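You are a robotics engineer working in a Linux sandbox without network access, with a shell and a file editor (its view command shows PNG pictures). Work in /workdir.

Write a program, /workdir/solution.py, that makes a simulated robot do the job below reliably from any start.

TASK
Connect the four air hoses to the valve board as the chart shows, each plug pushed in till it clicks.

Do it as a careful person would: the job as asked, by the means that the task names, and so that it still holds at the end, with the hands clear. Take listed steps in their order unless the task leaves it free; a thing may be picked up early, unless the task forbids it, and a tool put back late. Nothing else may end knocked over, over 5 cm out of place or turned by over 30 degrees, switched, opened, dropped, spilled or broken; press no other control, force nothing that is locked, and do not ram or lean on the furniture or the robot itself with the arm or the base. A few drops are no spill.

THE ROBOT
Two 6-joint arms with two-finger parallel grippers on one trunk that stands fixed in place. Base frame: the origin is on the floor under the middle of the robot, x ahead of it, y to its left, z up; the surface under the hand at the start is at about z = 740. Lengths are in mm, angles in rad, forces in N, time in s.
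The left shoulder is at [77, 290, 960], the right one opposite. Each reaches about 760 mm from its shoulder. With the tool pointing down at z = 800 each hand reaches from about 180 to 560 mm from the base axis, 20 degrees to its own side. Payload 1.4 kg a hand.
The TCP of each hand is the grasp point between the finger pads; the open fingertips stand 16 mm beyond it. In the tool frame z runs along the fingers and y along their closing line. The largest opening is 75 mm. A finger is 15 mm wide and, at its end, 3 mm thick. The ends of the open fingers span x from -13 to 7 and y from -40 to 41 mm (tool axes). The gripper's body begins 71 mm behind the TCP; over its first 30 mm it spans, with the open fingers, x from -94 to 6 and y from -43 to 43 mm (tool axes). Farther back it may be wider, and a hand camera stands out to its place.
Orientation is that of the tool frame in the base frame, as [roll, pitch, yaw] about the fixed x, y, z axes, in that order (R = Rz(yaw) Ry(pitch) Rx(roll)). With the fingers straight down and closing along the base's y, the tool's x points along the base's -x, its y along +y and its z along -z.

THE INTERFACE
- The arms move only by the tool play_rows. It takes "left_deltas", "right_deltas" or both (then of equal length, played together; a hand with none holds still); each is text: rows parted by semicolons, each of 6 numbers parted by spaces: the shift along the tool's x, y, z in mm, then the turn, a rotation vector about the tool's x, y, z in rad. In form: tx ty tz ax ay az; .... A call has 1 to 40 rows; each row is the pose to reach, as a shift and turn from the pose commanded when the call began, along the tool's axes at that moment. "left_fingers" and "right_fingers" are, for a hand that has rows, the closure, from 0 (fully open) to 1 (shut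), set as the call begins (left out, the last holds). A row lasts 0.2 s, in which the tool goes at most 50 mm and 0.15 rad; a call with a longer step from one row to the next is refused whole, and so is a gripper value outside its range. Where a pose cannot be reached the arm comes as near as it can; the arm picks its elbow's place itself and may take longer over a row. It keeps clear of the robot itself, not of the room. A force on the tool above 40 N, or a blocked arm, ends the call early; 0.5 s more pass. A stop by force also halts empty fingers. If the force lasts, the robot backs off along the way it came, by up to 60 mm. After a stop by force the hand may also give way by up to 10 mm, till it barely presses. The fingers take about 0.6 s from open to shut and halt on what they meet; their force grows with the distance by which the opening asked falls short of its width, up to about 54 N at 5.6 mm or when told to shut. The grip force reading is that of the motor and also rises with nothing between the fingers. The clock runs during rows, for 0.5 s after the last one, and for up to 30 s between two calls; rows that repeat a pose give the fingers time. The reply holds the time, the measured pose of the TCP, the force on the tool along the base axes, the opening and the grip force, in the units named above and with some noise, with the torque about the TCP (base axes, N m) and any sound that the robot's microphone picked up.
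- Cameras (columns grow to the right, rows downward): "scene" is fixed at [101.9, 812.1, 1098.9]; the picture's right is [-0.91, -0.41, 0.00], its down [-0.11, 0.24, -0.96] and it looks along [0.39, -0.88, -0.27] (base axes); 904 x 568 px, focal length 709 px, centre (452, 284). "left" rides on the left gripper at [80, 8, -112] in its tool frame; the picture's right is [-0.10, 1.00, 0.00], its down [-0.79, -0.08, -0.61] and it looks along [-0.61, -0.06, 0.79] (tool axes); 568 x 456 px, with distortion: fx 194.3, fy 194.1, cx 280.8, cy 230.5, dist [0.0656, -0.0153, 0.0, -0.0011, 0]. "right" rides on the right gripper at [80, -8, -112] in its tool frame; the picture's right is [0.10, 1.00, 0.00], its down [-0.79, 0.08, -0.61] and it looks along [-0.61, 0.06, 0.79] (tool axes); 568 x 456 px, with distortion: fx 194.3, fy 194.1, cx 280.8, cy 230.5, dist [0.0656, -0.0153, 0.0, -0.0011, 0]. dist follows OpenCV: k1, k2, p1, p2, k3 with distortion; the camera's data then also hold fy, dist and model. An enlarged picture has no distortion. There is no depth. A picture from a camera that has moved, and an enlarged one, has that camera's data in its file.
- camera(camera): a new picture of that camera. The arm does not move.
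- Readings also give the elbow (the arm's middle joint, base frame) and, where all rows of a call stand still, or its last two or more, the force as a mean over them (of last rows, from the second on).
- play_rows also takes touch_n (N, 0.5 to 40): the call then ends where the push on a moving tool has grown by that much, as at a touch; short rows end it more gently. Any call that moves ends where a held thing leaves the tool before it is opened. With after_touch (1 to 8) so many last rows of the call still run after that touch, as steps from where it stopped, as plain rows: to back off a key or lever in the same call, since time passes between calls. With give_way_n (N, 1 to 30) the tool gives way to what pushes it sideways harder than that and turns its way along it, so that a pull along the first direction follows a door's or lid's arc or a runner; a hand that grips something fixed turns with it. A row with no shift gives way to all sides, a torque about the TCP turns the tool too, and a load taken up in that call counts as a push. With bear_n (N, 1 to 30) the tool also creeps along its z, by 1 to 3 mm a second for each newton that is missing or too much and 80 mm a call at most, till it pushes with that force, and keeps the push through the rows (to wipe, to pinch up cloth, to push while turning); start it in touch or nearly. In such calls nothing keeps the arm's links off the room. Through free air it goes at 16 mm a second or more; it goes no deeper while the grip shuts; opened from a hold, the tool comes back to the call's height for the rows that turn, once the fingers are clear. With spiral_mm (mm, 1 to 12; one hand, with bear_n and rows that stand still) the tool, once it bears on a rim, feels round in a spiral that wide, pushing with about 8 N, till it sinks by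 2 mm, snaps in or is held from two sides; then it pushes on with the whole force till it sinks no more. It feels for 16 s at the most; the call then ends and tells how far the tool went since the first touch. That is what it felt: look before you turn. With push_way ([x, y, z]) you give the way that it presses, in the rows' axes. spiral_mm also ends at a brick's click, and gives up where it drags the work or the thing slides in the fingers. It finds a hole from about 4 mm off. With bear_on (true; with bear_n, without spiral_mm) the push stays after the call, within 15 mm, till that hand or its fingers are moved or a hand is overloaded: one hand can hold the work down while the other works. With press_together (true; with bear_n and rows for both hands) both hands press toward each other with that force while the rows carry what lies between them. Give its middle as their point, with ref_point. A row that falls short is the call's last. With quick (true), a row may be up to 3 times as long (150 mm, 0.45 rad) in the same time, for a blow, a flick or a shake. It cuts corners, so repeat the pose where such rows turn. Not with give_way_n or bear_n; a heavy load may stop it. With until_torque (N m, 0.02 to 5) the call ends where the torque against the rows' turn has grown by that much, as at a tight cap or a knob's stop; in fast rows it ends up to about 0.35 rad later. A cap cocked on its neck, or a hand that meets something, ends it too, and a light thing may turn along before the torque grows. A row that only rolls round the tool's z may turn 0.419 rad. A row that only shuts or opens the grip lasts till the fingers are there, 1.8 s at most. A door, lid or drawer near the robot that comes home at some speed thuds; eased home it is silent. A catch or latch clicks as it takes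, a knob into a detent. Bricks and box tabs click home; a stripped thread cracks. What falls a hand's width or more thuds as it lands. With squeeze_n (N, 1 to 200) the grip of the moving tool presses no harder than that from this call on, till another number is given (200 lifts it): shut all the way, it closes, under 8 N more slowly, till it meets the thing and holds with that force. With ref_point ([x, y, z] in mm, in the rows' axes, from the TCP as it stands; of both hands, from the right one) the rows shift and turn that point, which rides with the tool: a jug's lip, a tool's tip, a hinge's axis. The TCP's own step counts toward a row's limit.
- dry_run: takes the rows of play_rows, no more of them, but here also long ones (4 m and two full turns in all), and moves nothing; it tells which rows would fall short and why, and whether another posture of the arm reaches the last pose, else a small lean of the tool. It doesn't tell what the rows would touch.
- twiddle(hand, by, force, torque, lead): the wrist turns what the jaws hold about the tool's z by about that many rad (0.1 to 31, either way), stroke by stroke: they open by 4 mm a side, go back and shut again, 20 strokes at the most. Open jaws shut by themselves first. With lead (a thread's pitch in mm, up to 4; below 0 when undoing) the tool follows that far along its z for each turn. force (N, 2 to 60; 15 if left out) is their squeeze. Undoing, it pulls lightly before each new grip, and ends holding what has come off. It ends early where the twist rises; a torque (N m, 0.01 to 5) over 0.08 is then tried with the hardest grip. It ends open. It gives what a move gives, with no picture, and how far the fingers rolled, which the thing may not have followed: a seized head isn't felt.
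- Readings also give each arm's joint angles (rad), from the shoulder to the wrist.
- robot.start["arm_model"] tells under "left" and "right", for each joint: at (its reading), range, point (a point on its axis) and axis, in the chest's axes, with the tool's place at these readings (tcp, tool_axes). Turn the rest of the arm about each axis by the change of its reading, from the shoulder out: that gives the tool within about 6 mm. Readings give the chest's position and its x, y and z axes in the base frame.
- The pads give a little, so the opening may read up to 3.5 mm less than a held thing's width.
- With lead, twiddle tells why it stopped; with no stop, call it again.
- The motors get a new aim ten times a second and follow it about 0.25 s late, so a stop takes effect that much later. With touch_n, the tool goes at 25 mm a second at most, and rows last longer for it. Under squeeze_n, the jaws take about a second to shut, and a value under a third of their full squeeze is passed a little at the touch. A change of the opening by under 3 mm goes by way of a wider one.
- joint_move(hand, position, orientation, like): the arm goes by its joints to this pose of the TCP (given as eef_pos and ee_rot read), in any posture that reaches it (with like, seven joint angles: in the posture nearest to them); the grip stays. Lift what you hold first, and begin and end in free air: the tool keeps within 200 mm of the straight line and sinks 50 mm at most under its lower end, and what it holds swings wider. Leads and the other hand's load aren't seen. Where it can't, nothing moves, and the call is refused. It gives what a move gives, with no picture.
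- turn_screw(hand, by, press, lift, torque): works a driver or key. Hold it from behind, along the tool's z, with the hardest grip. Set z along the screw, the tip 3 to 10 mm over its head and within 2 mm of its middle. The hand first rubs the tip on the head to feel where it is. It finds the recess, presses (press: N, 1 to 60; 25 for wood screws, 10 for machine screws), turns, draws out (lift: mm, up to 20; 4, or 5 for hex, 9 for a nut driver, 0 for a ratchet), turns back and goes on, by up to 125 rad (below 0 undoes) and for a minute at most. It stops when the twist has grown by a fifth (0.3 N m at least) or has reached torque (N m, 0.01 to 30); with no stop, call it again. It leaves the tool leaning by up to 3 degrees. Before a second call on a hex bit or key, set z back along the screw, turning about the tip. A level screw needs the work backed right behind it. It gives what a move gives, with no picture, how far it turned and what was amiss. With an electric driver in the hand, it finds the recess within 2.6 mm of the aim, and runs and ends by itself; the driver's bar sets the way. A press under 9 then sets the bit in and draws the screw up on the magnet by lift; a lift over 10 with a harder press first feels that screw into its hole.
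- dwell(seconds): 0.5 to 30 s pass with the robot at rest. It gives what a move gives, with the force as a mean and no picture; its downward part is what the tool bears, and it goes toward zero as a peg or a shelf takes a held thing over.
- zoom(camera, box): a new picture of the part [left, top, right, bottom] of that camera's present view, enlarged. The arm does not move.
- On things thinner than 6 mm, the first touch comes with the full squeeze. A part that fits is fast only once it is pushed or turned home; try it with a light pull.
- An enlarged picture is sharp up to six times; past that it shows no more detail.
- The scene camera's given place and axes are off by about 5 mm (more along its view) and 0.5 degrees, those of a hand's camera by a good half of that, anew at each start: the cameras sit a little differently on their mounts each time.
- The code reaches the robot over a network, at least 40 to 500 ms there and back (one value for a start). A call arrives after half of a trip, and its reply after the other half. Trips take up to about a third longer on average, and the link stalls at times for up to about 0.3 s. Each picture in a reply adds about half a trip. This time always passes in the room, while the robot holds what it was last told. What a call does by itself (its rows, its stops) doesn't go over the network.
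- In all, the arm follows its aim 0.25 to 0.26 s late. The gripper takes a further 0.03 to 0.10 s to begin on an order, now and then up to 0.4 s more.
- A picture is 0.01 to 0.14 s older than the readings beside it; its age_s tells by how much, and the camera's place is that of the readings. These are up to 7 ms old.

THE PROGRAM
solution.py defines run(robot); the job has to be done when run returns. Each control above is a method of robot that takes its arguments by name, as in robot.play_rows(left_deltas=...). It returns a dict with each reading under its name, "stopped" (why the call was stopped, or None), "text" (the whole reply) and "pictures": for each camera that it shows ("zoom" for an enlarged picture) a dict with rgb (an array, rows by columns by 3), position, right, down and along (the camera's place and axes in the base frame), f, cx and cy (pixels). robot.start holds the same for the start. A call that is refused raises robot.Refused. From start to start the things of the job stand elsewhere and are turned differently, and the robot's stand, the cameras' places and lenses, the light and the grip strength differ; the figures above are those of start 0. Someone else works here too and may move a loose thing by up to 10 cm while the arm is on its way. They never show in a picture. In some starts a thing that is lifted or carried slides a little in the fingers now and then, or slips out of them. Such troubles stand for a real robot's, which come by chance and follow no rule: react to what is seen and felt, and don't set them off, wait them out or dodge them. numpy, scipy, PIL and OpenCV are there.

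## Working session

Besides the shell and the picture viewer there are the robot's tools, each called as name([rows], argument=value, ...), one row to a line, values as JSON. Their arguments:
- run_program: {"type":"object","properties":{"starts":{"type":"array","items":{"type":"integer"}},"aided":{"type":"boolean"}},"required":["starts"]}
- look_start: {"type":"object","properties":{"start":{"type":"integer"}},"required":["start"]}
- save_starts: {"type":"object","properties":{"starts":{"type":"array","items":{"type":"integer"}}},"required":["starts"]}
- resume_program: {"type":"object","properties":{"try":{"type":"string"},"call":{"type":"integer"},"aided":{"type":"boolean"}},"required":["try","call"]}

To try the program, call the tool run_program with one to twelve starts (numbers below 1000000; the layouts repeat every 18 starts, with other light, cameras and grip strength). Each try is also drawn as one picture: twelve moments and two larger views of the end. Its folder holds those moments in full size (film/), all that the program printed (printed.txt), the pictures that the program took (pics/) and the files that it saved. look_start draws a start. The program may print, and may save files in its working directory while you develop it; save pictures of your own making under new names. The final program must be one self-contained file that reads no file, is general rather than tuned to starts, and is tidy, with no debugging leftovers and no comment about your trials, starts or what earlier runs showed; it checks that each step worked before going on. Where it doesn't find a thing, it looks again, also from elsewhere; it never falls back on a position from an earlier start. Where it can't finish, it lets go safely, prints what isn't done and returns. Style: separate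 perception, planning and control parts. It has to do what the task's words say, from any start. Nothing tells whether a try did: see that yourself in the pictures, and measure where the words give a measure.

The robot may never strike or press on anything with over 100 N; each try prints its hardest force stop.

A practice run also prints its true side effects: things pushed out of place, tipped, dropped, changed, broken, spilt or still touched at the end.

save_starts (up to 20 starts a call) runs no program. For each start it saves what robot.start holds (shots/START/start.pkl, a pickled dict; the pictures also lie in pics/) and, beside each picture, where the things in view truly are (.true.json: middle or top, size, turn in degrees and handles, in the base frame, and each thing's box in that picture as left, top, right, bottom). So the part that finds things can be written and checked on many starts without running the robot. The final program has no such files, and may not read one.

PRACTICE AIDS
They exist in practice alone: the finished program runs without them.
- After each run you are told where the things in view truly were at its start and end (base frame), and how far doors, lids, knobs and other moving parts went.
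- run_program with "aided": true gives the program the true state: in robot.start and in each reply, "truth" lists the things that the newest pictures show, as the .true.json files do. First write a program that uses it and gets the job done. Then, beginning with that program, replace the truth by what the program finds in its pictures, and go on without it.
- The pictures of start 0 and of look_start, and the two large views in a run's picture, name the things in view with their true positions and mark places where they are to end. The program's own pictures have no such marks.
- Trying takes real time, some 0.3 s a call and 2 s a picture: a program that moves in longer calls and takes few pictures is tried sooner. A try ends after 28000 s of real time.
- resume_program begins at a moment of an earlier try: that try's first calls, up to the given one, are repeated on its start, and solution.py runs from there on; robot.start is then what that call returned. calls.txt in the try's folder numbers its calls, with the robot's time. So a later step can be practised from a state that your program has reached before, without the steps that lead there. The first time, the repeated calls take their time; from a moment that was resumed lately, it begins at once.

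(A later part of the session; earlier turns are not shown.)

```bash
cd /workdir/dev && cat a_head.py b_view.py c_board.py d_plug.py
```

```text
"""Connect the four air hoses to the valve board as its chart shows.

Everything is worked out in the board's frame: the origin lies on the table under the middle of the row of
ports, x points into the board, y to the left and z up.  Lengths are in mm, angles in rad, forces in N.
"""
import contextlib
import functools
import itertools
from dataclasses import dataclass, field, replace

import cv2
import numpy as np
from scipy import ndimage
from scipy.spatial import ConvexHull
from scipy.spatial.transform import Rotation

# ======================================================================================================
# The parts and the hand
# ======================================================================================================
HANDS = ("left", "right")
COLOURS = ("red", "yellow", "green", "blue")
BIT = {colour: 1 << index for index, colour in enumerate(COLOURS)}
TABLE_Z, TABLE_FRONT, TABLE_LEFT = 740.0, -227.0, 365.0

PORT_NAMES = ("C1", "C2", "1A", "1B", "2A", "2B", "L1", "L2")
PORT_Y = np.array([196.0, 144.0, 75.0, 25.0, -25.0, -75.0, -144.0, -196.0])
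PORT_Z = 45.0
RING_RADII = (5.0, 9.9)
PLATE_FRONT, PLATE_TOP, PLATE_HALF = -4.0, 8.0, 216.0
BLOCK_TOP = 84.0
BLOCK_SPANS = ((-212.0, -180.0), (-160.0, -128.0), (-98.0, 98.0), (128.0, 160.0), (180.0, 212.0))

# The lettering over the ports: pen strokes of each sign, and for each port the two signs' left ends,
# their base line over the port and their size.
STROKES = {
    "1": ([(1.1, 10), (5, 12.2), (5, 1)], [(1, 1), (8.3, 1)]),
    "2": ([(1.4, 9.9), (2.5, 11.5), (4.9, 12.1), (7.1, 11.5), (8.1, 9.6), (7, 7.4), (2.5, 3.4), (1.2, 1), (8.4, 1)],),
    "A": ([(1.4, 1), (6.4, 12), (11.5, 1)], [(3.2, 4.1), (9.6, 4.1)]),
    "B": ([(8, 6.8), (10.6, 5.2), (10.7, 2.5), (8.2, 1), (1.3, 1), (1.3, 12), (7.8, 12), (10, 11), (10.1, 9), (8, 6.9),
           (1.3, 6.8)],),
    "C": ([(11.2, 9.9), (9.4, 11.6), (6.6, 12.1), (3.6, 11.3), (1.8, 9), (1.3, 6.5), (1.8, 4), (3.6, 1.7), (6.6, 0.9),
           (9.4, 1.4), (11.3, 3.4)],),
    "L": ([(1.4, 12), (1.4, 1), (9.2, 1)],),
}
LETTERING = ((-11.9, 2.4, 20.6, 1.0), (-11.9, 2.2, 20.6, 1.0), (-11.7, -1.2, 20.7, 1.0), (-11.6, -0.6, 20.6, 1.0),
             (-11.9, -1.2, 20.6, 1.0), (-12.0, -0.5, 20.5, 1.0), (-10.9, 1.6, 20.1, 1.07), (-10.7, 1.0, 20.1, 1.07))
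LABEL_RISE, LABEL_FRONT = 27.0, -0.25

# A plug along its own x, from the middle of its coloured body.
BODY_HALF, NUT_END, PIN_END, COLLAR_END = 10.85, 18.3, 31.3, -19.5
HEX_FLAT, HEX_CORNER = 7.25, 8.37
PIN_TIP, SEATED_DEPTH = np.array([PIN_END, 0, 0]), 12.5

# A hose: from plug to plug when straight; from a port to the other plug when drawn out, and when it begins to
# push that plug away; how far a narrow loop stands out from the board.
HOSE_RADIUS = 2.75
HOSE_LENGTH, HOSE_SPAN, HOSE_SLACK, LOOP_REACH = 340.0, 290.0, 240.0, 165.0

# The hand in the tool's frame.  A finger is a wedge, given at both ends by its reach along -x, its thickness and z.
FINGER_ROOT, FINGER_END = (-94.0, 29.0, -71.0), (-4.0, 2.5, 16.0)
FINGER_TIP = np.array([7.0, 0.0, 16.0])
CAMERA_MIDDLE, CAMERA_HALF = np.array([86.0, 0.0, -120.0]), np.array([15.0, 22.0, 15.0])
FULL_GAP = 75.0
STAND_FRONT, STAND_TOP = 203.0, 872.0  # base frame: the camera's middle keeps before or above the robot's own stand


# ======================================================================================================
# Geometry
# ======================================================================================================
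def turn(vector):
    return cv2.Rodrigues(np.asarray(vector, float))[0]


def turn_of(matrix):
    return Rotation.from_matrix(matrix).as_rotvec()


def apply(matrix, vector):
    return (matrix @ vector[..., None])[..., 0]


def unit(vector):
    return vector / np.linalg.norm(vector)


def wrap(angle):
    return (angle + np.pi) % (2 * np.pi) - np.pi


@dataclass
class Pose:
    """A rigid frame, or a row of them: its origin p and its axes, the columns of R."""
    p: np.ndarray
    R: np.ndarray

    def __matmul__(self, other):
        return Pose(self.p + apply(self.R, other.p), self.R @ other.R)

    def __call__(self, points):
        return np.asarray(points, float) @ np.swapaxes(self.R, -1, -2) + self.p

    def __getitem__(self, index):
        return Pose(self.p[index], self.R[index])

    def inverse(self):
        back = np.swapaxes(self.R, -1, -2)
        return Pose(-apply(back, self.p), back)

    def moved(self, shift):
        return Pose(self.p + shift, self.R)

    def changed(self, step):
        """Shifted by step[:3] and turned about its origin by step[3:], both along the outer axes."""
        return Pose(self.p + step[:3], turn(step[3:]) @ self.R)

    def step_to(self, other):
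        return np.concatenate([other.p - self.p, turn_of(other.R @ np.swapaxes(self.R, -1, -2))], -1)

    @property
    def heading(self):
        return np.arctan2(self.R[..., 1, 0], self.R[..., 0, 0])

    def levelled(self):
        return flat_pose(*self.p, self.heading)


def stack(poses):
    return Pose(np.array([pose.p for pose in poses]), np.array([pose.R for pose in poses]))


def flat_pose(x, y, z, heading):
    return Pose(np.array([x, y, z], float), turn([0, 0, heading]))


def port_point(port):
    return np.array([0.0, PORT_Y[port], PORT_Z])


def plug_at_port(port, depth):
    """A plug in line with a port, its pin's tip `depth` beyond the mouth."""
    return flat_pose(depth - PIN_END, PORT_Y[port], PORT_Z, 0)


def tool_pose(point, heading, lean):
    """Fingers down with the camera behind them, their tips swung forward, towards `heading`, by `lean`."""
    return Pose(np.array(point, float), turn([0, 0, heading]) @ turn([0, np.pi - lean, 0]))


# ======================================================================================================
# Perception: pictures
# ======================================================================================================
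@dataclass
class View:
    """A picture without distortion and the pose of its camera (x right, y down, z ahead)."""
    rgb: np.ndarray
    camera: Pose
    f: float
    centre: np.ndarray

    def seen_from(self, camera):
        return View(self.rgb, camera, self.f, self.centre)

    def pixels(self, points):
        local = (np.asarray(points, float) - self.camera.p) @ self.camera.R
        depth = np.where(local[..., 2:] > 1.0, local[..., 2:], 1e-3)
        return local[..., :2] / depth * self.f + self.centre

    def rays(self, pixels):
        flat = (np.asarray(pixels, float) - self.centre) / self.f
        return np.concatenate([flat, np.ones_like(flat[..., :1])], -1) @ self.camera.R.T

    def on_plane(self, pixels, axis, level):
        rays = self.rays(pixels)
        return self.camera.p + rays * ((level - self.camera.p[axis]) / rays[..., axis:axis + 1])

    def shows(self, pixels, margin=1.0):
        size = np.array(self.rgb.shape[1::-1]) - 1
        return ((pixels >= margin) & (pixels <= size - margin)).all(-1)


def sample(image, pixels, outside=0.0):
    pixels = np.clip(pixels, -1e4, 1e4).astype(np.float32)
    return cv2.remap(image, pixels[..., 0], pixels[..., 1], cv2.INTER_LINEAR, borderValue=(outside,) * 4)


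def goldness(rgb):
    rgb = rgb.astype(np.float32)
    return (0.5 * (rgb[..., 0] + rgb[..., 1]) - rgb[..., 2]) / (rgb.sum(-1) + 30)


def brightness(rgb):
    return np.log(rgb.astype(np.float32).mean(-1) + 20)


def peak_offset(before, at, after):
    """Where, between three samples, the parabola through them has its top."""
    bend = np.minimum(before - 2 * at + after, -1e-9)
    return np.clip(0.5 * (before - after) / bend, -1, 1)


def fit(residuals, start, prior_mean, prior_weight, steps, scale=1.5, rounds=8):
    """Robust Gauss-Newton with a Gaussian prior; `residuals` are in standard deviations.

    Returns the solution, its information matrix and its residuals.
    """
    x = np.array(start, float)
    for _ in range(rounds):
        r = residuals(x)
        jacobian = np.stack([(residuals(x + step) - r) / step.sum() for step in np.diag(steps)], 1)
        weighted = jacobian.T / (1 + (r / scale) ** 2)
        information = weighted @ jacobian + prior_weight
        change = -np.linalg.solve(information, weighted @ r + prior_weight @ (x - prior_mean))
        x += change
        if np.all(np.abs(change) < steps):
            break
    return x, information, residuals(x)


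def prior(*sigmas):
    return np.diag(1 / np.square(np.hstack(sigmas)))


POSE_STEPS = np.array([1e-2, 1e-2, 1e-2, 1e-4, 1e-4, 1e-4])


# ======================================================================================================
# Perception: the camera's pose from the board
# ======================================================================================================
@dataclass
class Mark:
    """A flat pattern on the board's face."""
    port: int
    ring: bool
    point: np.ndarray
    pattern: np.ndarray


MARK_SCALE = 2.5


def draw_mark(width, height, paint):
    fine = 8
    canvas = np.zeros((int(height * MARK_SCALE) * fine, int(width * MARK_SCALE) * fine), np.uint8)
    scale = MARK_SCALE * fine

    def place(points):
        return np.rint(np.array(points) * [scale, -scale] + (np.array(canvas.shape[::-1]) - 1) / 2).astype(np.int32)

    paint(canvas, place, scale)
    small = cv2.resize(canvas, None, fx=1 / fine, fy=1 / fine, interpolation=cv2.INTER_AREA)
    return cv2.GaussianBlur(small.astype(np.float32) / 255, (0, 0), 0.9)


def board_marks():
    def ring(canvas, _, scale):
        across, up = np.meshgrid(*(np.arange(n) - (n - 1) / 2 for n in canvas.shape[::-1]))
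        radius = np.hypot(across, up) / scale
        canvas[(radius > RING_RADII[0]) & (radius < RING_RADII[1])] = 255

    def label(port):
        def paint(canvas, place, scale):
            *lefts, base, size = LETTERING[port]
            canvas[:] = 255
            for sign, left in zip(PORT_NAMES[port], lefts):
                lines = [place(np.array(line) * size + [left, base - LABEL_RISE]) for line in STROKES[sign]]
                cv2.polylines(canvas, lines, False, 0, int(2.4 * size * scale))
        return paint

    marks = []
    for port, y in enumerate(PORT_Y):
        marks.append(Mark(port, True, np.array([0, y, PORT_Z]), draw_mark(25, 25, ring)))
        marks.append(Mark(port, False, np.array([LABEL_FRONT, y, PORT_Z + LABEL_RISE]), draw_mark(28, 17, label(port))))
    return marks


MARKS = board_marks()


def face_grid(point, shape, margin):
    """Points of the board's face around `point`, as a picture of `shape` with `margin` more pixels all round."""
    down, across = (np.arange(-margin, n + margin) - (n - 1) / 2 for n in shape)
    y, z = np.meshgrid(point[1] - across / MARK_SCALE, point[2] - down / MARK_SCALE)
    return np.stack([np.full_like(y, point[0]), y, z], -1)


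def mark_scores(view, layers, mark, reach):
    """How well the mark matches when shifted over the face by up to `reach`; None if it is out of the picture."""
    margin = int(reach * MARK_SCALE)
    pixels = view.pixels(face_grid(mark.point, mark.pattern.shape, margin))
    shown = view.shows(pixels)
    if not (shown[margin:-margin, margin:-margin].all() if reach < 6 else shown.mean() > 0.3):
        return None
    layer = layers[mark.ring]
    patch = sample(layer, pixels, float(layer.mean()))
    patch += np.resize(np.float32([0.004, -0.004, 0.0]), patch.shape)
    return cv2.matchTemplate(patch, mark.pattern, cv2.TM_CCOEFF_NORMED)


def best_shift(scores):
    """The best score and its shift on the face, as a vector of the board's frame."""
    row, column = np.unravel_index(scores[1:-1, 1:-1].argmax(), np.array(scores.shape) - 2)
    around = scores[row:row + 3, column:column + 3]
    middle = (scores.shape[0] - 3) / 2
    shift = np.array([0, middle - column - peak_offset(*around[1]), middle - row - peak_offset(*around[:, 1])])
    return (around[1, 1] if around[1, 1] >= around.max() else 0.0), shift / MARK_SCALE


def match_marks(view, layers, marks, reach, least):
    found = []
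    for mark in marks:
        scores = mark_scores(view, layers, mark, reach)
        if scores is not None:
            score, shift = best_shift(scores)
            if score > least:
                found.append((mark, view.pixels(mark.point + shift)))
    return found


def match_edges(view, light, reach):
    """Points of the dark plate's foot and of the blocks' feet, with the pixels where these edges are seen."""
    along = np.arange(-206.0, 207.0, 8.0)
    on_block = [y for y in along if any(low + 5 < y < high - 5 for low, high in BLOCK_SPANS)]
    points = np.array([(PLATE_FRONT, y, -0.5) for y in along] + [(0.0, y, PLATE_TOP) for y in on_block])
    sign = np.r_[-np.ones(len(along)), np.ones(len(on_block))]
    rise = np.arange(-reach - 1, reach + 1.01, 0.25)
    pixels = view.pixels(points[:, None] + rise[:, None] * [0, 0, 1])
    profile = ndimage.gaussian_filter1d(np.exp(sample(light, pixels)), 1.5, axis=1)
    slope = (profile[:, 2:] - profile[:, :-2]) * sign[:, None]
    rows, top = np.arange(len(points)), slope[:, 1:-1].argmax(1) + 1
    bright, dark = (profile[rows, np.clip(top + 1 + side * 6 * sign.astype(int), 0, len(rise) - 1)] for side in (1, -1))
    good = view.shows(pixels).all(1) & (bright > 1.5 * dark) & (top > 2) & (top < len(rise) - 5)
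    seen = rise[top + 1] + 0.25 * peak_offset(slope[rows, top - 1], slope[rows, top], slope[rows, top + 1])
    return points[good], view.pixels(points + seen[:, None] * [0, 0, 1])[good]


def solve_camera(view, guess, spread, found, edges=None):
    """The camera pose that explains the matches best, held loosely to `guess`."""
    points, pixels = np.array([mark.point for mark, _ in found]), np.array([pixel for _, pixel in found])
    noise = 0.15 + 0.1 * view.f / np.linalg.norm(points - view.camera.p, axis=1, keepdims=True)

    def residuals(step):
        trial = view.seen_from(guess.changed(step))
        errors = ((trial.pixels(points) - pixels) / noise).ravel()
        if edges is None or not len(edges[0]):
            return errors
        rays = trial.rays(edges[1])
        height = trial.camera.p[2] + rays[:, 2] * (edges[0][:, 0] - trial.camera.p[0]) / rays[:, 0]
        return np.r_[errors, (height - edges[0][:, 2]) / 0.6]

    weight = prior([spread[0]] * 3, [spread[1]] * 3)
    step = fit(residuals, guess.step_to(view.camera), np.zeros(6), weight, POSE_STEPS, 12.0, 4)[0]
    step, information, errors = fit(residuals, step, np.zeros(6), weight, POSE_STEPS)
    agree = np.abs(errors[:2 * len(found)]).reshape(-1, 2).max(1) < 4
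    return view.seen_from(guess.changed(step)), information - weight, [f for f, ok in zip(found, agree) if ok]


@dataclass
class Fix:
    """A view whose camera was placed by the board's marks."""
    view: View
    information: np.ndarray
    marks: list


def track_board(view, spread=(8.0, 0.04), reach=24.0):
    """Correct a view's camera pose, which is good to about `spread`, by the board; None if too little shows."""
    layers = {True: goldness(view.rgb), False: brightness(view.rgb)}
    guess = view.camera
    maps = [scores for scores in (mark_scores(view, layers, mark, reach) for mark in MARKS) if scores is not None]
    if len(maps) < 3:
        return None
    votes = sum(cv2.blur(cv2.dilate(np.clip(scores - 0.45, 0, 1), np.ones((9, 9))), (7, 7)) for scores in maps)
    view = view.seen_from(guess.moved(-best_shift(votes)[1]))
    for window, least, with_edges in ((5.5, 0.68, False), (4.0, 0.68, True), (2.0, 0.75, True)):
        found = match_marks(view, layers, MARKS, window, least)
        if len(found) < 3:
            return None
        edges = match_edges(view, layers[False], window) if with_edges else None
        view, information, found = solve_camera(view, guess, spread, found, edges)
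    ports = {mark.port for mark, _ in found}
    if len(found) < 3 or len(ports) < 2 or sum(not mark.ring for mark, _ in found) < 2:
        return None
    return Fix(view, information, found)


def ring_pixels(rgb):
    """The middles of all golden rings in a picture."""
    gold = cv2.GaussianBlur(goldness(rgb), (0, 0), 0.7)
    middles = []
    for level in np.arange(0.06, 0.26, 0.02):
        outlines, tree = cv2.findContours((gold > level).astype(np.uint8), cv2.RETR_CCOMP, cv2.CHAIN_APPROX_NONE)
        for outline, (_, _, child, parent) in zip(outlines, [] if tree is None else tree[0]):
            if parent >= 0 or child < 0 or len(outline) < 24:
                continue
            middle, (short, long), _ = cv2.fitEllipse(outline)
            oval = abs(cv2.contourArea(outline) / (np.pi * short * long / 4 + 1e-9) - 1) < 0.06 and short > 0.4 * long
            if oval and all(np.hypot(*np.subtract(middle, other)) > 6 for other in middles):
                middles.append(middle)
    return np.array(middles).reshape(-1, 2)


def find_board(view):
    """Place a camera by the board from nothing but its height over the table and its rough tilt."""
    pixels = ring_pixels(view.rgb)
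    pixels = pixels[view.rays(pixels)[:, 2] < -0.05]
    spots = view.on_plane(pixels, 2, PORT_Z) @ [1, 1j, 0]
    guesses = []
    for (i, j), (a, b) in itertools.product(itertools.permutations(range(len(spots)), 2),
                                            itertools.combinations(range(len(PORT_Y)), 2)):
        scale = (spots[i] - spots[j]) / (1j * (PORT_Y[a] - PORT_Y[b]))
        if b - a < 3 or not 0.65 < abs(scale) < 1.6 or abs(np.angle(scale)) > 1.0:
            continue
        origin = spots[i] - scale * 1j * PORT_Y[a]
        gaps = np.abs((origin + scale * 1j * PORT_Y)[:, None] - spots) / abs(scale)
        hits = gaps.min(1) < 10
        if hits.sum() >= 4:
            guesses.append((gaps.min(1)[hits].mean() / 10 - hits.sum(), origin, scale, hits, gaps.argmin(1)))
    for _, origin, scale, hits, nearest in sorted(guesses, key=lambda guess: guess[0])[:6]:
        camera = flat_pose(origin.real, origin.imag, 0, np.angle(scale)).inverse() @ view.camera
        found = [(MARKS[2 * port], pixels[nearest[port]]) for port in np.flatnonzero(hits)]
        rough = solve_camera(view.seen_from(camera), camera, (40.0, 0.05), found)[0]
        fix = track_board(rough, (20.0, 0.08), reach=8.0)
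        if fix is not None and len(fix.marks) >= 9:
            return fix
    return None


# ======================================================================================================
# Perception: plugs and hoses
# ======================================================================================================
def table_tint(view):
    """The table's colour in this picture, scaled to a mean of one."""
    x, y = np.meshgrid(np.arange(-190.0, -30.0, 4.0), np.arange(-220.0, 220.0, 4.0))
    pixels = view.pixels(np.stack([x, y, np.zeros_like(x)], -1))
    colours = sample(view.rgb, pixels)[view.shows(pixels)].astype(float)
    tint = np.median(colours[colours.sum(1) >= np.median(colours.sum(1))], axis=0)
    return tint / tint.mean()


class Colours:
    """How strongly each pixel shows each hose colour, with the table taken as grey."""

    def __init__(self, rgb, tint):
        balanced = cv2.GaussianBlur(rgb.astype(np.float32), (0, 0), 0.7) / tint.astype(np.float32)
        r, g, b = np.moveaxis(balanced, -1, 0)
        self.light = balanced.mean(-1)
        self.strength = {"red": r - np.maximum(g, b), "green": g - np.maximum(r, b), "blue": b - r,
                         "yellow": np.minimum(r, g) - b}
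        table = np.percentile(self.light, 80)
        self.black = balanced.max(-1) < 0.3 * table
        top = np.minimum(balanced.max(-1), 0.8 * table) + 12  # what is brighter still is gloss
        self.mask = {"red": self.strength["red"] > 0.38 * top,
                     "green": (self.strength["green"] > 0.14 * top) & (g - r > 0.3 * top),
                     "blue": (self.strength["blue"] > 0.38 * top) & (b > 1.1 * g),
                     "yellow": (self.strength["yellow"] > 0.33 * top) & (r > 0.95 * g)}


@dataclass
class Sight:
    """A picture, its colours, and its pixels per mm at the point that was looked at."""
    view: View
    colours: Colours
    scale: float

    def hose_bits(self):
        """For each pixel, one bit for each hose colour that shows within a millimetre or two."""
        room = np.ones((2 * int(1.0 * self.scale + 1.4) + 1,) * 2, np.uint8)
        return sum(cv2.dilate(self.colours.mask[colour].astype(np.uint8), room) * BIT[colour] for colour in COLOURS)


@dataclass
class Plug:
    """A plug; its x runs from the middle of its coloured body towards its pin."""
    colour: str
    pose: Pose
    quality: float = 1.0
    radius, height, extent = HEX_CORNER, HEX_FLAT, (-8.0, 16.0)


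@dataclass
class Stretch:
    """A short, straight piece of a hose that lies on the table; its x runs along it."""
    colour: str
    pose: Pose
    radius, height, extent = HOSE_RADIUS, HOSE_RADIUS, (-28.0, 28.0)


def distance(part, other):
    return np.linalg.norm(part.pose.p - other.pose.p)


HEXAGON = HEX_CORNER * np.array([[0, np.cos(a), np.sin(a)] for a in np.radians(np.arange(0, 360, 60))])
FACE_NORMALS = (HEXAGON + np.roll(HEXAGON, -1, 0)) / (2 * HEX_FLAT)
PLUG_CORNERS = np.concatenate([HEXAGON + [x, 0, 0] for x in (-BODY_HALF, BODY_HALF, NUT_END)])
BLURS = (0.85, 0.7, 0.55, 0.42, 0.3, 0.22, 0.17, 0.15, 0.14)
SURE_QUALITY = 0.37


def edge_support(view, layers, plugs):
    """How well a picture bears out each of the poses, by the edges of the body and the nut and by the colour.

    `layers` are the picture's edge layers for the plug's colour.
    """
    count = len(plugs.p)
    back_turn = np.swapaxes(plugs.R, 1, 2)
    corners = view.pixels(plugs.p[:, None] + PLUG_CORNERS @ back_turn).reshape(count, 3, 6, 2)
    eye = apply(back_turn, view.camera.p - plugs.p)
    sides, back, front = (np.clip(12 * beyond / np.linalg.norm(eye, axis=1, keepdims=True), 0, 1) for beyond in
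                          (eye @ FACE_NORMALS.T - HEX_FLAT, -eye[:, :1] - BODY_HALF, eye[:, :1] - NUT_END))
    weights = np.stack([np.maximum(sides, back), sides, 0.6 * np.maximum(sides, front),
                        0.6 * np.maximum(sides, np.roll(sides, 1, 1))], 1)
    starts = np.concatenate([corners, corners[:, :1]], 1)
    ways = np.concatenate([np.roll(corners, -1, 2), corners[:, 1:2]], 1) - starts
    pixels = starts[..., None, :] + ways[..., None, :] * np.linspace(0.12, 0.88, 5)[:, None]
    ways = (ways / (np.linalg.norm(ways, axis=-1, keepdims=True) + 1e-9))[..., None, None, :]
    slopes = sample(layers[..., 1:], pixels.reshape(count, -1, 2)).reshape(count, 4, 6, 5, 2, 2)
    along = np.linalg.norm((slopes * ways).sum(-1), axis=-1)
    across = np.linalg.norm(slopes[..., 0] * ways[..., 1] - slopes[..., 1] * ways[..., 0], axis=-1)
    edges = np.clip(across - along, 0, None)
    edges = (edges / (edges + 0.03)).mean(-1) - 0.25

    rear, fore, nut = np.moveaxis(pixels[:, :3, :, 2], 1, 0)
    outward, forward = 0.2 * (rear - rear.mean(1, keepdims=True)), 0.5 * (nut - fore)
    inside, outside, behind, ahead = (sample(layers[..., 0], spots) for spots in
                                      (rear - outward, rear + outward, fore - forward, fore + forward))
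    regions = (inside - outside * (1 - sides)) * back + (behind - ahead) * sides
    end_on = np.clip(2 - sides.sum(1), 0, None)
    return (((edges * weights).sum((1, 2)) + 0.6 * regions.sum(1)) /
            (0.6 * weights.sum((1, 2)) + 0.6 * (back + sides).sum(1) + 3 * end_on))


def edge_layers(colours, colour, blur):
    """Where a picture has the colour, and the slopes of that colour and of the brightness across and down it."""
    light = colours.light + 12
    layers = [cv2.GaussianBlur(layer, (0, 0), blur) for layer in
              (np.clip(colours.strength[colour] / light, -0.1, 0.8), 0.5 * np.log(light))]
    slopes = [blur * np.gradient(layer, axis=axis) for layer in layers for axis in (1, 0)]
    return np.dstack([np.clip(layers[0] / 0.3, 0, 1), *slopes])


def search_plug(sight, colour, guess, spread, tries=2500):
    """The plug's pose that a picture bears out best, within `spread` along and about the axes of `guess`.

    A swarm of poses is bred round after round, against ever less blurred edges.
    """
    def posed(steps):
        return guess @ Pose(steps[:, :3], Rotation.from_euler("xyz", steps[:, 3:]).as_matrix())

    chance, spread = np.random.default_rng(0), np.array(spread)
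    steps = spread * chance.uniform(-1, 1, (4 * tries, 6))
    for blur, keep in zip(BLURS, np.geomspace(tries / 8, 10, len(BLURS)).astype(int)):
        layers = edge_layers(sight.colours, colour, max(blur * sight.scale, 0.6))
        support = edge_support(sight.view, layers, posed(steps))
        order = np.argsort(0.016 * np.log1p(10 * (steps / spread) ** 2).sum(1) - support)[:keep]
        best, quality = steps[order], support[order[0]]
        a, b, c = best[chance.integers(keep, size=(3, tries))]
        steps = a + chance.random((tries, 1)) * (b - c) + 0.025 * blur * spread * chance.standard_normal((tries, 6))
        steps = np.concatenate([best, np.clip(steps, -1.2 * spread, 1.2 * spread)])
    return Plug(colour, posed(best)[0], quality)


def plug_likeness(view, mask, plugs):
    """How well the coloured pixels fit each of the poses: body and collar coloured, nut and flanks not."""
    body = np.array([(x, y, 0) for x in (-7, 0, 7) for y in (-5, 0, 5)])
    collar = np.array([(-15, 0, 0), (-18, 0, 0), (-22, 0, 0), (-26, 0, 0)])
    nut = np.array([(19, -4, 0), (19, 4, 0), (24, 0, 0), (29, 0, 0)])
    flanks = np.array([(x, side * y, 0) for x, y in ((-21, 7), (-25, 7), (-4, 14), (5, 14)) for side in (-1, 1)])
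    points = np.concatenate([body, collar, nut, flanks])
    weights = np.concatenate([np.full(len(part), weight / len(part)) for part, weight in
                              ((body, 0.5), (collar, 0.5), (nut, -0.5), (flanks, -0.6))])
    pixels = view.pixels(np.array([plug(points) for plug in plugs]))
    return sample(mask.astype(np.float32), pixels) @ weights


def table_grid(low, high, step, z):
    x, y = np.meshgrid(np.arange(low[0], high[0], step), np.arange(low[1], high[1], step), indexing="ij")
    return np.stack([x, y, np.full_like(x, z)], -1)


TABLE_CORNERS = ((-255.0, -298.0), (40.0, 440.0))


def behind_face(points):
    return (points[..., 0] > PLATE_FRONT) & (points[..., 1] < PLATE_HALF + 25)


def lying_plugs(sight, colour):
    """The plugs of a colour that one picture shows lying on the table."""
    view, mask, grid = sight.view, sight.colours.mask[colour], table_grid(*TABLE_CORNERS, 1.0, HEX_FLAT)
    depth = cv2.distanceTransform(sample(mask.astype(np.uint8), view.pixels(grid)), cv2.DIST_L2, 5)
    blobs, count = ndimage.label(depth > 5.0)
    for blob in range(1, count + 1):
        spots = grid[blobs == blob]
        middle = spots.mean(0)
        if len(spots) > 900 or behind_face(middle):
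            continue
        tries = [flat_pose(*(middle + [dx, dy, 0]), heading) for dx in (-3, 0, 3) for dy in (-3, 0, 3)
                 for heading in np.radians(np.arange(0, 360, 7.5))]
        likeness = plug_likeness(view, mask, tries)
        if likeness.max() > 0.5:
            plug = search_plug(sight, colour, tries[likeness.argmax()], (5.0, 4.0, 1.0, 0.1, 0.05, 0.25), 300)
            likeness = plug_likeness(view, mask, [plug.pose])[0]
            if plug.quality > 0.25 and likeness > 0.5:
                yield replace(plug, quality=plug.quality * likeness)
```

```bash
cd /workdir/dev && cat d2_sense.py e_arm.py z_dbg.py
```

```text
def find_plugs(sights, colour, seated, count):
    """The `count` surest loose plugs of a colour, from all pictures together."""
    found = []
    for sight in sights:
        for plug in lying_plugs(sight, colour):
            at_port = sight.view.on_plane(sight.view.pixels(plug.pose.p), 2, PORT_Z)
            if all(np.linalg.norm(at_port - plug_at_port(port, SEATED_DEPTH).p) > 14 for port in seated):
                found.append(plug)
    plugs = []
    for plug in sorted(found, key=lambda plug: -plug.quality):
        same = [other for other in plugs if distance(plug, other) < 22]
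        if same:
            same[0].quality += plug.quality
        else:
            plugs.append(plug)
    return sorted(plugs, key=lambda plug: -plug.quality)[:count]


def silhouette(view, plug):
    """The pixels that a plug's body and collar cover, with a little room round them."""
    corners = np.concatenate([1.25 * HEXAGON + [x, 0, 0] for x in (-BODY_HALF - 2, NUT_END)] +
                             [0.7 * HEXAGON + [COLLAR_END - 2, 0, 0]])
    pixels = np.clip(view.pixels(plug(corners)), -5000, 5000).astype(np.int32)
    return cv2.fillConvexPoly(np.zeros(view.rgb.shape[:2], np.uint8), cv2.convexHull(pixels), 1) > 0


def hose_bits_at(sights, points, but=None, least=1):
    """The hose colours at points in space, on which all pictures that show a point agree; `but` is left out."""
    agreed, seen = np.full(points.shape[:-1], sum(BIT.values()), np.uint8), 0
    for sight in sights:
        pixels = sight.view.pixels(points)
        shown = sight.view.shows(pixels)
        columns, rows = np.moveaxis(np.rint(pixels * shown[..., None]).astype(int), -1, 0)
        hidden = sight.colours.black | (isinstance(but, Plug) and silhouette(sight.view, but.pose))
        shown &= ~hidden[rows, columns]
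        agreed[shown] &= sight.hose_bits[rows, columns][shown]
        seen = seen + shown
    return agreed * (seen >= least)


def find_stretches(sights, colours, low, high):
    """Pieces of hose that lie on the table between the corners `low` and `high`, one every 8 mm or so."""
    grid = table_grid(low, high, 1.0, HOSE_RADIUS)
    on_table = (grid[..., 0] > TABLE_FRONT) & (grid[..., 1] < TABLE_LEFT) & ~behind_face(grid)
    needed = np.where(grid[..., 1] < PLATE_HALF + 60, min(len(sights), 2), 1)  # before the board, hoses hang in the air
    bits = hose_bits_at(sights, grid, least=needed) * on_table
    x, y = np.mgrid[-11:12, -11:12].astype(np.float32)
    window = np.float32(np.hypot(x, y) <= 11)
    stretches = []
    for colour in colours:
        mask = np.float32(bits & BIT[colour] > 0)
        area, *moments = (cv2.filter2D(mask, -1, window * weight) for weight in (1, x, y, x * x, x * y, y * y))
        mx, my, xx, xy, yy = np.array(moments) / np.maximum(area, 1)
        mean, half = (xx + yy) / 2, np.hypot((xx - yy) / 2, xy)
        ridge = (mask > 0) & (area > 42) & (np.hypot(mx, my) < 0.9) & (mean + half > 30) & (mean - half < 9)
        taken = np.zeros(mask.shape, np.uint8)
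        for cell in zip(*np.nonzero(ridge)):
            if not taken[cell]:
                cv2.circle(taken, (int(cell[1]), int(cell[0])), 7, 1, -1)
                heading = 0.5 * np.arctan2(2 * xy[cell], xx[cell] - yy[cell])
                stretches.append(Stretch(colour, flat_pose(*(grid[cell] + [mx[cell], my[cell], 0]), heading)))
    return stretches


def find_again(sight, part):
    """A plug or a stretch as a close picture shows it; None if it isn't about where it was."""
    if isinstance(part, Plug):
        guesses = [part, *(plug for plug in lying_plugs(sight, part.colour) if 6 < distance(plug, part) < 25)]
        seen = max((search_plug(sight, part.colour, guess.pose.levelled(), (12.0, 12.0, 7.0, 0.2, 0.12, 0.3), 1500)
                    for guess in guesses), key=lambda plug: plug.quality)
        return seen if seen.quality > SURE_QUALITY else None
    near = find_stretches([sight], [part.colour], part.pose.p - 32, part.pose.p + 32)
    seen = min(near, key=functools.partial(distance, part), default=None)
    if seen is None or distance(seen, part) > 13:
        return None
    abreast = seen.pose(seen.pose.inverse()(part.pose.p) * [1, 0, 0])
    swing = wrap(2 * (seen.pose.heading - part.pose.heading)) / 2
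    return Stretch(part.colour, flat_pose(*abreast, part.pose.heading + swing))


@dataclass
class Loop:
    """A finished hose, which stands out from the board: its ports' y and its outline as seen from above."""
    ends: np.ndarray
    outline: ConvexHull

    def room(self, points):
        """How far points lie from the outline; below zero inside it."""
        lines = self.outline.equations
        return (points[..., :2] @ lines[:, :2].T + lines[:, 2]).max(-1)

    def cuts_off(self, y, ports):
        """Whether the loop lies between `y` and all of the ports."""
        sides = np.sign(PORT_Y[ports, None] - self.ends)
        tip = min(self.outline.points, key=lambda point: point[0])
        return (np.ptp(sides) == 0) & ((y - tip[1]) * sides[0, 0] < 0)


def find_loop(sights, colour, ends):
    """A finished hose, from the points in space at which both hands' cameras see its colour."""
    low, high = (-LOOP_REACH - 45, max(ends.min() - 100, -250)), (-40, ends.max() + 100)
    grid = np.array([table_grid(low, high, 3.0, z) for z in np.arange(4.0, 90.0, 3.0)])
    sides = [[sight for sight in sights if sight.view.camera.p[1] * side > 0] for side in (1, -1)]
    seen = grid[np.all([hose_bits_at(side, grid) & BIT[colour] for side in sides], 0)][:, :2]
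    legs = 45.0 if (seen[:, 0] < -100).sum() > 10 else LOOP_REACH
    return Loop(ends, ConvexHull([*seen, *itertools.product((0, -legs), ends)]))


@dataclass
class Table:
    """What a round of pictures shows of the table."""
    sights: list
    plugs: list = field(default_factory=list)
    stretches: list = field(default_factory=list)
    loops: list = field(default_factory=list)
    close_looks: int = 0

    def loop_room(self, points):
        return np.min([np.full(points.shape[:-1], np.inf), *(loop.room(points) for loop in self.loops)], 0)

    def loops_over(self, colour):
        line = self.line(colour)
        return [loop for loop in self.loops if (loop.room(line) < 5).any()]

    def cluttered(self, points, but):
        """Which points lie in something coloured other than the part `but`."""
        bits = hose_bits_at(self.sights, points, but)
        return (bits if isinstance(but, Plug) else bits & (sum(BIT.values()) - BIT[but.colour])) > 0

    def neighbours(self, part):
        """The plugs that lie near a part, and the nearest stretches of the other hoses that do."""
        others = [plug for plug in self.plugs if plug.colour != part.colour or distance(plug, part) > 14]
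        nearest = sorted(self.stretches, key=functools.partial(distance, part))
        for colour in COLOURS:
            others += [stretch for stretch in nearest if stretch.colour == colour != part.colour][:3]
        return [other for other in others if distance(other, part) < 55]

    def line(self, colour):
        """Points all along a hose from right to left, also where it is hidden or lifted off the table."""
        points = [part.pose.p for part in self.plugs + self.stretches if part.colour == colour]
        points.sort(key=lambda point: point[1])
        between = [np.linspace(a, b, int(np.linalg.norm(b - a) / 12) + 1, endpoint=False)
                   for a, b in zip(points, points[1:])]
        return np.concatenate([*between, np.reshape(points[-1:], (-1, 3))])

    def touching(self, colour):
        """The colours of the hoses that lie across this one or close by it."""
        own = self.line(colour)[:, None]
        return {other for other in COLOURS
                if other != colour and (np.linalg.norm(own - self.line(other), axis=-1) < 25).any()}

    def lies_on(self, colour, other):
        """Whether a hose lies across another one: the pictures then show that one in two pieces that end at it."""
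        for sight in self.sights:
            pieces = ndimage.label(sight.colours.mask[other])[0]
            met = np.setdiff1d(pieces[sight.hose_bits & BIT[colour] > 0], 0)
            if (np.bincount(pieces.ravel())[met] > 60).sum() > 1:
                return True
        return False

    def add_close_look(self, sight, part, seen, lying_colours):
        """Take in a close picture, in which `part` was found as `seen`."""
        self.sights.append(sight)
        self.close_looks += 1
        self.plugs = [seen if plug is part else plug for plug in self.plugs]
        fresh = find_stretches([sight], lying_colours, seen.pose.p - 60, seen.pose.p + 60)
        renewed = {stretch.colour for stretch in fresh if distance(stretch, seen) < 45}
        kept = [stretch for stretch in self.stretches if stretch.colour not in renewed or distance(stretch, seen) > 45]
        self.stretches = fresh + kept


def empty_ports(sights):
    """The ports whose golden ring two pictures or more show whole."""
    rings = [mark for mark in MARKS if mark.ring]
    ports = [mark.port for sight in sights
             for mark, _ in match_marks(sight.view, {True: goldness(sight.view.rgb)}, rings, 5.5, 0.85)]
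    return {port for port in ports if ports.count(port) > 1}


def locate_port(view, port):
    """Where the picture shows a port's mouth, from the edge of its golden ring; None if too little of it shows."""
    gold, blue = goldness(view.rgb), view.rgb[..., 2].astype(np.float32)
    angles = np.radians(np.arange(-20, 201, 4))
    spokes = np.stack([np.zeros_like(angles), np.cos(angles), np.sin(angles)], 1)
    middle = port_point(port)
    for reach in (5.0, 2.5, 1.0):
        radii = RING_RADII[1] + np.arange(-reach - 1, reach + 1.01, 0.1)
        pixels = view.pixels(middle + spokes[:, None] * radii[:, None])
        golds, blues = (ndimage.gaussian_filter1d(sample(layer, pixels), 2, axis=1) for layer in (gold, blue))
        rim = (golds[:, :-20] > 0.12) & (golds[:, 20:] < 0.5 * golds[:, :-20]) & (blues[:, 20:] > 1.5 * blues[:, :-20])
        drop = np.where(rim, golds[:, 8:-12] - golds[:, 12:-8], 0)[:, ::-1]
        strong = (drop >= ndimage.maximum_filter1d(drop, 15, axis=1)) & (drop > 0.5 * drop.max(1, keepdims=True))
        good = strong.any(1) & view.shows(pixels).all(1)
        if good.sum() < 14:
            return None
        edge = (middle + spokes * radii[10:-10][::-1][strong.argmax(1), None])[good]
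        shift, _, errors = fit(lambda s: (np.linalg.norm(edge - middle - [0, *s], axis=1) - RING_RADII[1]) / 0.15,
                               np.zeros(2), np.zeros(2), prior([4.0, 4.0]), POSE_STEPS[:2], 2 * reach)
        middle = middle + [0, *shift]
    return middle if (np.abs(errors) < 2).sum() >= 14 else None


# ======================================================================================================
# Perception: the chart
# ======================================================================================================
def chart_dots(colours):
    """The chart's black dots as (pixel, colour of the line that hangs from it), in the upright picture."""
    light = colours.light[::-1, ::-1]
    masks = np.array([colours.mask[colour][::-1, ::-1] for colour in COLOURS])
    dark = (light < 0.5 * cv2.morphologyEx(light, cv2.MORPH_CLOSE, np.ones((31, 31), np.uint8))) & ~masks.any(0)
    depth = cv2.distanceTransform(dark.astype(np.uint8), cv2.DIST_L2, 5)
    blobs = ndimage.label((depth > 2.7) & (depth >= 0.8 * ndimage.maximum_filter(depth, 9)))[0]
    dots = []
    for blob, box in enumerate(ndimage.find_objects(blobs), 1):
        rows, columns = np.nonzero(blobs[box] == blob)
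        row, column = int(box[0].start + rows.mean()), int(box[1].start + columns.mean())
        radius = depth[box].max()
        left, right = max(column - int(radius), 0), column + int(radius) + 1
        below = masks[:, row + int(1.3 * radius):row + int(4 * radius), left:right]
        if np.ptp(rows) < 2 * radius and np.ptp(columns) < 2 * radius and below.size:
            lengths = below.any(2).mean(1)
            if lengths.max() > 0.6:
                dots.append((np.array([column, row]), COLOURS[lengths.argmax()]))
    return dots


def read_chart(colours):
    """The hose colour for each port, from the chart's row of dots, which runs as the ports do; None if unclear."""
    dots = sorted(chart_dots(colours), key=lambda dot: dot[0][0])
    for (first, _), (last, _) in itertools.combinations(dots, 2):
        if last[0] - first[0] < 100:
            continue
        across = unit((last - first)[::-1] * [1.0, -1.0])
        row = [colour for pixel, colour in dots if abs((pixel - first) @ across) < 4]
        if sorted(row) == sorted(COLOURS * 2):
            return row
    return None


# ======================================================================================================
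# The arm's model
# ======================================================================================================
JOINTS = [0, 1, 3, 4, 5, 6]
ELBOW, WRIST_YAW = 2, 4
LEAST_ELBOW = 0.52  # the robot doesn't stretch an arm much farther
STIFFNESS = np.array([80.0, 80.0, 80.0, 10.0, 10.0, 10.0]) * 1000
FRICTION = np.array([7.8, 7.0, 16.0, 14.0, 12.0, 11.5]) / 1000
FRICTION_UNDER_LOAD = np.array([0, 1.8, 0, 0, 0, 0]) / 1000
FRICTION_BIAS = np.array([-0.5, -2.5, -3.5, 0, 0, 0]) / 1000
LEVER = np.array([1, 1, 1, 200, 200, 200.0])


def read_pose(readings, hand):
    return Pose(np.array(readings[hand + "_eef_pos"], float),
                Rotation.from_euler("xyz", readings[hand + "_ee_rot"]).as_matrix())


def frame(position, axes):
    return Pose(np.array(position, float), Rotation.from_matrix(np.array(axes, float).T).as_matrix())


def camera_pose(picture):
    return frame(picture["position"], [picture["right"], picture["down"], picture["along"]])


class Chain:
    """One arm's joints as the robot describes them, in the base frame."""

    def __init__(self, start, hand):
        model, chest = start["arm_model"][hand], frame(start["chest position"], start["chest axes"])
        self.zero, self.limits = np.array(model["at"])[JOINTS], np.array(model["range"])[JOINTS]
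        self.points = chest(np.array(model["point"])[JOINTS])
        self.axes = np.array([unit(chest.R @ axis) for axis in np.array(model["axis"])[JOINTS]])
        self.skews = np.cross(np.eye(3), self.axes[:, None])
        self.tool_at_zero = chest @ frame(model["tcp"], model["tool_axes"])

    def links(self, q):
        """The tool's pose, and each joint's axis and a point on it; q may hold many postures."""
        angles = (q - self.zero)[..., None, None]
        turns = np.eye(3) + np.sin(angles) * self.skews + (1 - np.cos(angles)) * (self.skews @ self.skews)
        shifts = self.points - apply(turns, self.points)
        poses = list(itertools.accumulate((Pose(shifts[..., i, :], turns[..., i, :, :]) for i in range(6)),
                                          Pose.__matmul__))
        R, p = np.stack([pose.R for pose in poses], -3), np.stack([pose.p for pose in poses], -2)
        return poses[-1] @ self.tool_at_zero, apply(R, self.axes), apply(R, self.points) + p

    def bounds(self, margin):
        """The lowest and highest angles that keep `margin` from the joints' ends and from a stretched arm."""
        low, high = self.limits.T + [[margin], [-margin]]
        low[ELBOW] = LEAST_ELBOW + margin
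        return low, high

    def tool(self, q):
        return self.links(q)[0]

    def jacobian(self, q, point=(0, 0, 0)):
        tool, axes, points = self.links(q)
        return np.vstack([np.cross(axes, tool(point) - points).T, axes.T])

    def gravity(self, q):
        """The weight's torque at each joint in N m, from rough masses of the links."""
        tool, axes, points = self.links(q)
        centres = np.stack([points[..., 0, :], points[..., 1:3, :].mean(-2), points[..., 2:4, :].mean(-2),
                            points[..., 4, :], points[..., 5, :], tool([-35.0, 0, -95])], -2)
        carried = np.triu(np.ones((6, 6))) * [0, 1.4, 1.0, 0.45, 0.4, 0.7]
        moments = carried @ centres - carried.sum(1, keepdims=True) * points
        return (axes * np.cross(moments, [0, 0, -9.81e-3])).sum(-1)

    def solve(self, pose, q, low=-np.inf, high=np.inf):
        """The posture near q and within the bounds that comes nearest to `pose`, and by how many mm it misses."""
        q = np.broadcast_to(q, pose.p.shape[:-1] + (6,))
        for _ in range(25):
            tool, axes, points = self.links(q)
            miss = tool.step_to(pose) * LEVER
            slopes = np.concatenate([np.cross(axes, tool.p[..., None, :] - points), axes], -1) * LEVER
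            normal = slopes @ np.swapaxes(slopes, -1, -2) + 30 * np.eye(6)
            change = np.linalg.solve(normal, apply(slopes, miss)[..., None])[..., 0]
            change *= np.minimum(1, 0.5 / (np.abs(change).max(-1, keepdims=True) + 1e-9))
            before, q = q, np.clip(q + change, low, high)
            if np.abs(q - before).max() < 1e-4:
                break
        return q, np.linalg.norm(miss, axis=-1)

    def friction(self, q):
        """By how much each joint stays behind its aim after moving down, and after moving up."""
        band = FRICTION + FRICTION_UNDER_LOAD * np.abs(self.gravity(q))
        return np.array([-band, band]) + FRICTION_BIAS


class Calibration:
    """Where the tool and its camera truly are in the board's frame at given joint readings.

    It is learnt from pictures of the board: the joints' offsets, their sag and backlash under the arm's weight,
    the camera's seat and the board's place.
    """
    OFFSET, SAG, LASH, SEAT, BOARD = (slice(i, i + 6) for i in range(0, 30, 6))
    MEAN = np.r_[np.zeros(24), 475.0, 0.0, TABLE_Z, np.zeros(3)]
    SIGMA = np.r_[0.015, 0.015, 0.015, 0.05, 0.05, 0.05, 1e-4, 0.002, 0.002, 0.01, 0.01, 0.01, 1e-4, 1e-3, 1e-3,
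                  0.004, 0.004, 0.004, 2.5, 2.5, 4.0, 0.006, 0.006, 0.006, 100, 100, 6, 0.01, 0.01, 0.3]
    SCATTER = np.array([0.35, 0.35, 0.35, 0.002, 0.002, 0.002])

    def __init__(self, chain, mount):
        self.chain, self.mount = chain, mount
        self.values = self.MEAN.copy()
        self.sightings = []

    def joints(self, q, values, torque=None):
        torque = self.chain.gravity(q) if torque is None else torque
        return q + values[self.OFFSET] + values[self.SAG] * torque + values[self.LASH] * np.tanh(torque / 0.1)

    def board(self, values=None):
        place = (self.values if values is None else values)[self.BOARD]
        return Pose(place[:3], turn(place[3:]))

    def seat(self, values=None):
        error = (self.values if values is None else values)[self.SEAT]
        return self.mount @ Pose(error[:3], turn(error[3:]))

    def tool(self, q):
        return self.board().inverse() @ self.chain.tool(self.joints(q, self.values))

    def camera(self, q):
        return self.tool(q) @ self.seat()

    def solve(self, pose, q, margin=0.035):
        """The joint readings near q that bring the tool nearest to `pose`, and by how many mm it misses."""
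        low, high = self.chain.bounds(margin)
        for _ in range(2):
            error = self.joints(q, self.values) - q
            true, miss = self.chain.solve(self.board() @ pose, q + error, low + error, high + error)
            q = true - error
        return q, miss

    def learn(self, q, fix):
        spread = np.linalg.inv(fix.information + prior([300.0] * 3, [1.0] * 3)) + np.diag(self.SCATTER ** 2)
        self.sightings.append((q, fix.view.camera.p, fix.view.camera.R, np.linalg.cholesky(np.linalg.inv(spread)).T))
        q, p, R, weights = (np.array(column) for column in zip(*self.sightings))
        torque = self.chain.gravity(q)

        def residuals(values):
            cameras = self.board(values).inverse() @ self.chain.tool(self.joints(q, values, torque)) @ self.seat(values)
            return apply(weights, Pose(p, R).step_to(cameras)).ravel()

        for scale in ((1e3, 3.0) if len(q) < 6 else (3.0,)):
            self.values = fit(residuals, self.values, self.MEAN, prior(self.SIGMA), self.SIGMA * 2e-3, scale, 6)[0]




import pickle, time
class Recorder:
    def __init__(s, robot):
        s.robot = robot; s.start = robot.start; s.Refused = robot.Refused; s.log = [('start', {}, robot.start)]; s.notes = []
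    def __getattr__(s, name):
        def call(**kw):
            try: r = getattr(s.robot, name)(**kw)
            except s.Refused as e:
                LOG('REFUSED', name, str(e)[:300]); raise
            s.log.append((name, kw, r))
            extra = [l for l in r['text'].split('\n') if (not l.startswith(('left_', 'right_', 'left j', 'right j', 'chest', 'clock', 'truth', 'stops so')) and name not in ('zoom', 'camera')) or l.startswith('heard')]
            if extra: LOG('  TEXT', ' | '.join(extra)[:300])
            return r
        return call
def LOG(*a):
    print(len(REC.log) - 1, *a, file=LOGF, flush=True)
def DBG(kind, *a):
    d = np.degrees
    if kind == 'plan':
        table, s = a
        LOG('PLUGS', ' '.join(f'{p.colour[0]}({p.pose.p[0]:.0f},{p.pose.p[1]:.0f},{d(p.pose.heading):.0f};{p.quality:.1f})' for p in table.plugs), 'cpu %.0f real %.0f' % (time.process_time(), time.time() - T0))
        if s: LOG('STEP', s.arm.hand, s.part.colour, s.part.pose.p.round(), type(s.part).__name__, 'port', s.port is not None and PORT_NAMES[s.port], 'place', s.place and (s.place.p.round(), d(s.place.heading).round()), 'grip', d([s.grip.lean, s.grip.roll, s.grip.skew]).round(), 'gap %.0f cost %.1f' % (s.grip.gap, s.cost))
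        REC.notes.append((len(REC.log) - 1, 'plan', [(p.colour, p.pose.p, p.pose.R) for p in table.plugs], sorted(JOB.planner.seated), {a.hand: a.model.values for a in JOB.arms}, {a.hand: a.tint for a in JOB.arms}, [(p.colour, p.pose.p, p.pose.R) for p in table.stretches], list(JOB.planner.moves)))
    elif kind == 'pick':
        p, g = a; LOG('  pick', p.pose.p, d(turn_of(p.pose.levelled().R.T @ p.pose.R))[:2], 'h %.0f q %.2f' % (d(p.pose.heading), getattr(p, 'quality', 0)))
    elif kind == 'approach':
        p, g, c, e = a; LOG('  approach', p.pose.p, 'h %.0f q %.2f' % (d(p.pose.heading), getattr(p, 'quality', 0)), 'grip', d([g.lean, g.roll, g.skew]).round(), 'gap %.0f cost %.1f was %.1f' % (g.gap, c, e))
    elif kind == 'trace':
        import traceback; LOG('TRACE', traceback.format_exc())
    elif kind in ('down', 'shut'):
        arm, pose = a; e = pose.step_to(arm.tool); LOG('  ' + kind, e[:3], d(e[3:]), 'F', arm.reading('contact_force'), 'gap', arm.reading('finger_gap'), arm.reading('gripper_force'))
    elif kind == 'held':
        p, h = a; e = h.inverse() @ p.pose; LOG('  held', p.pose.p, 'change', e.p, d(turn_of(e.R)), 'q %.2f' % p.quality)
        REC.notes.append((len(REC.log) - 1, 'held', p.colour, p.pose.p, p.pose.R, h.p, h.R))
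    elif kind == 'tip':
        ins, tag = a; LOG('    tip', tag, ins.tip, 'F', ins.arm.reading('contact_force'))
    else: LOG('  ' + kind, *a)
_run, _init, _print = run, Job.__init__, print
def _jobinit(self, robot):
    global JOB
    JOB = self; _init(self, robot)
Job.__init__ = _jobinit
def print(*a, **k):
    _print(*a, **k)
    if not k: LOG('>>', *a)
def run(robot):
    global REC, LOGF, T0
    np.set_printoptions(precision=1, suppress=True, linewidth=200)
    REC = Recorder(robot); LOGF = open('dbg.txt', 'w'); T0 = time.time()
    try:
        _run(REC); REC.camera(camera='scene')
    finally:
        pickle.dump(REC.log, open('log.pkl', 'wb')); pickle.dump(REC.notes, open('notes.pkl', 'wb'))
```

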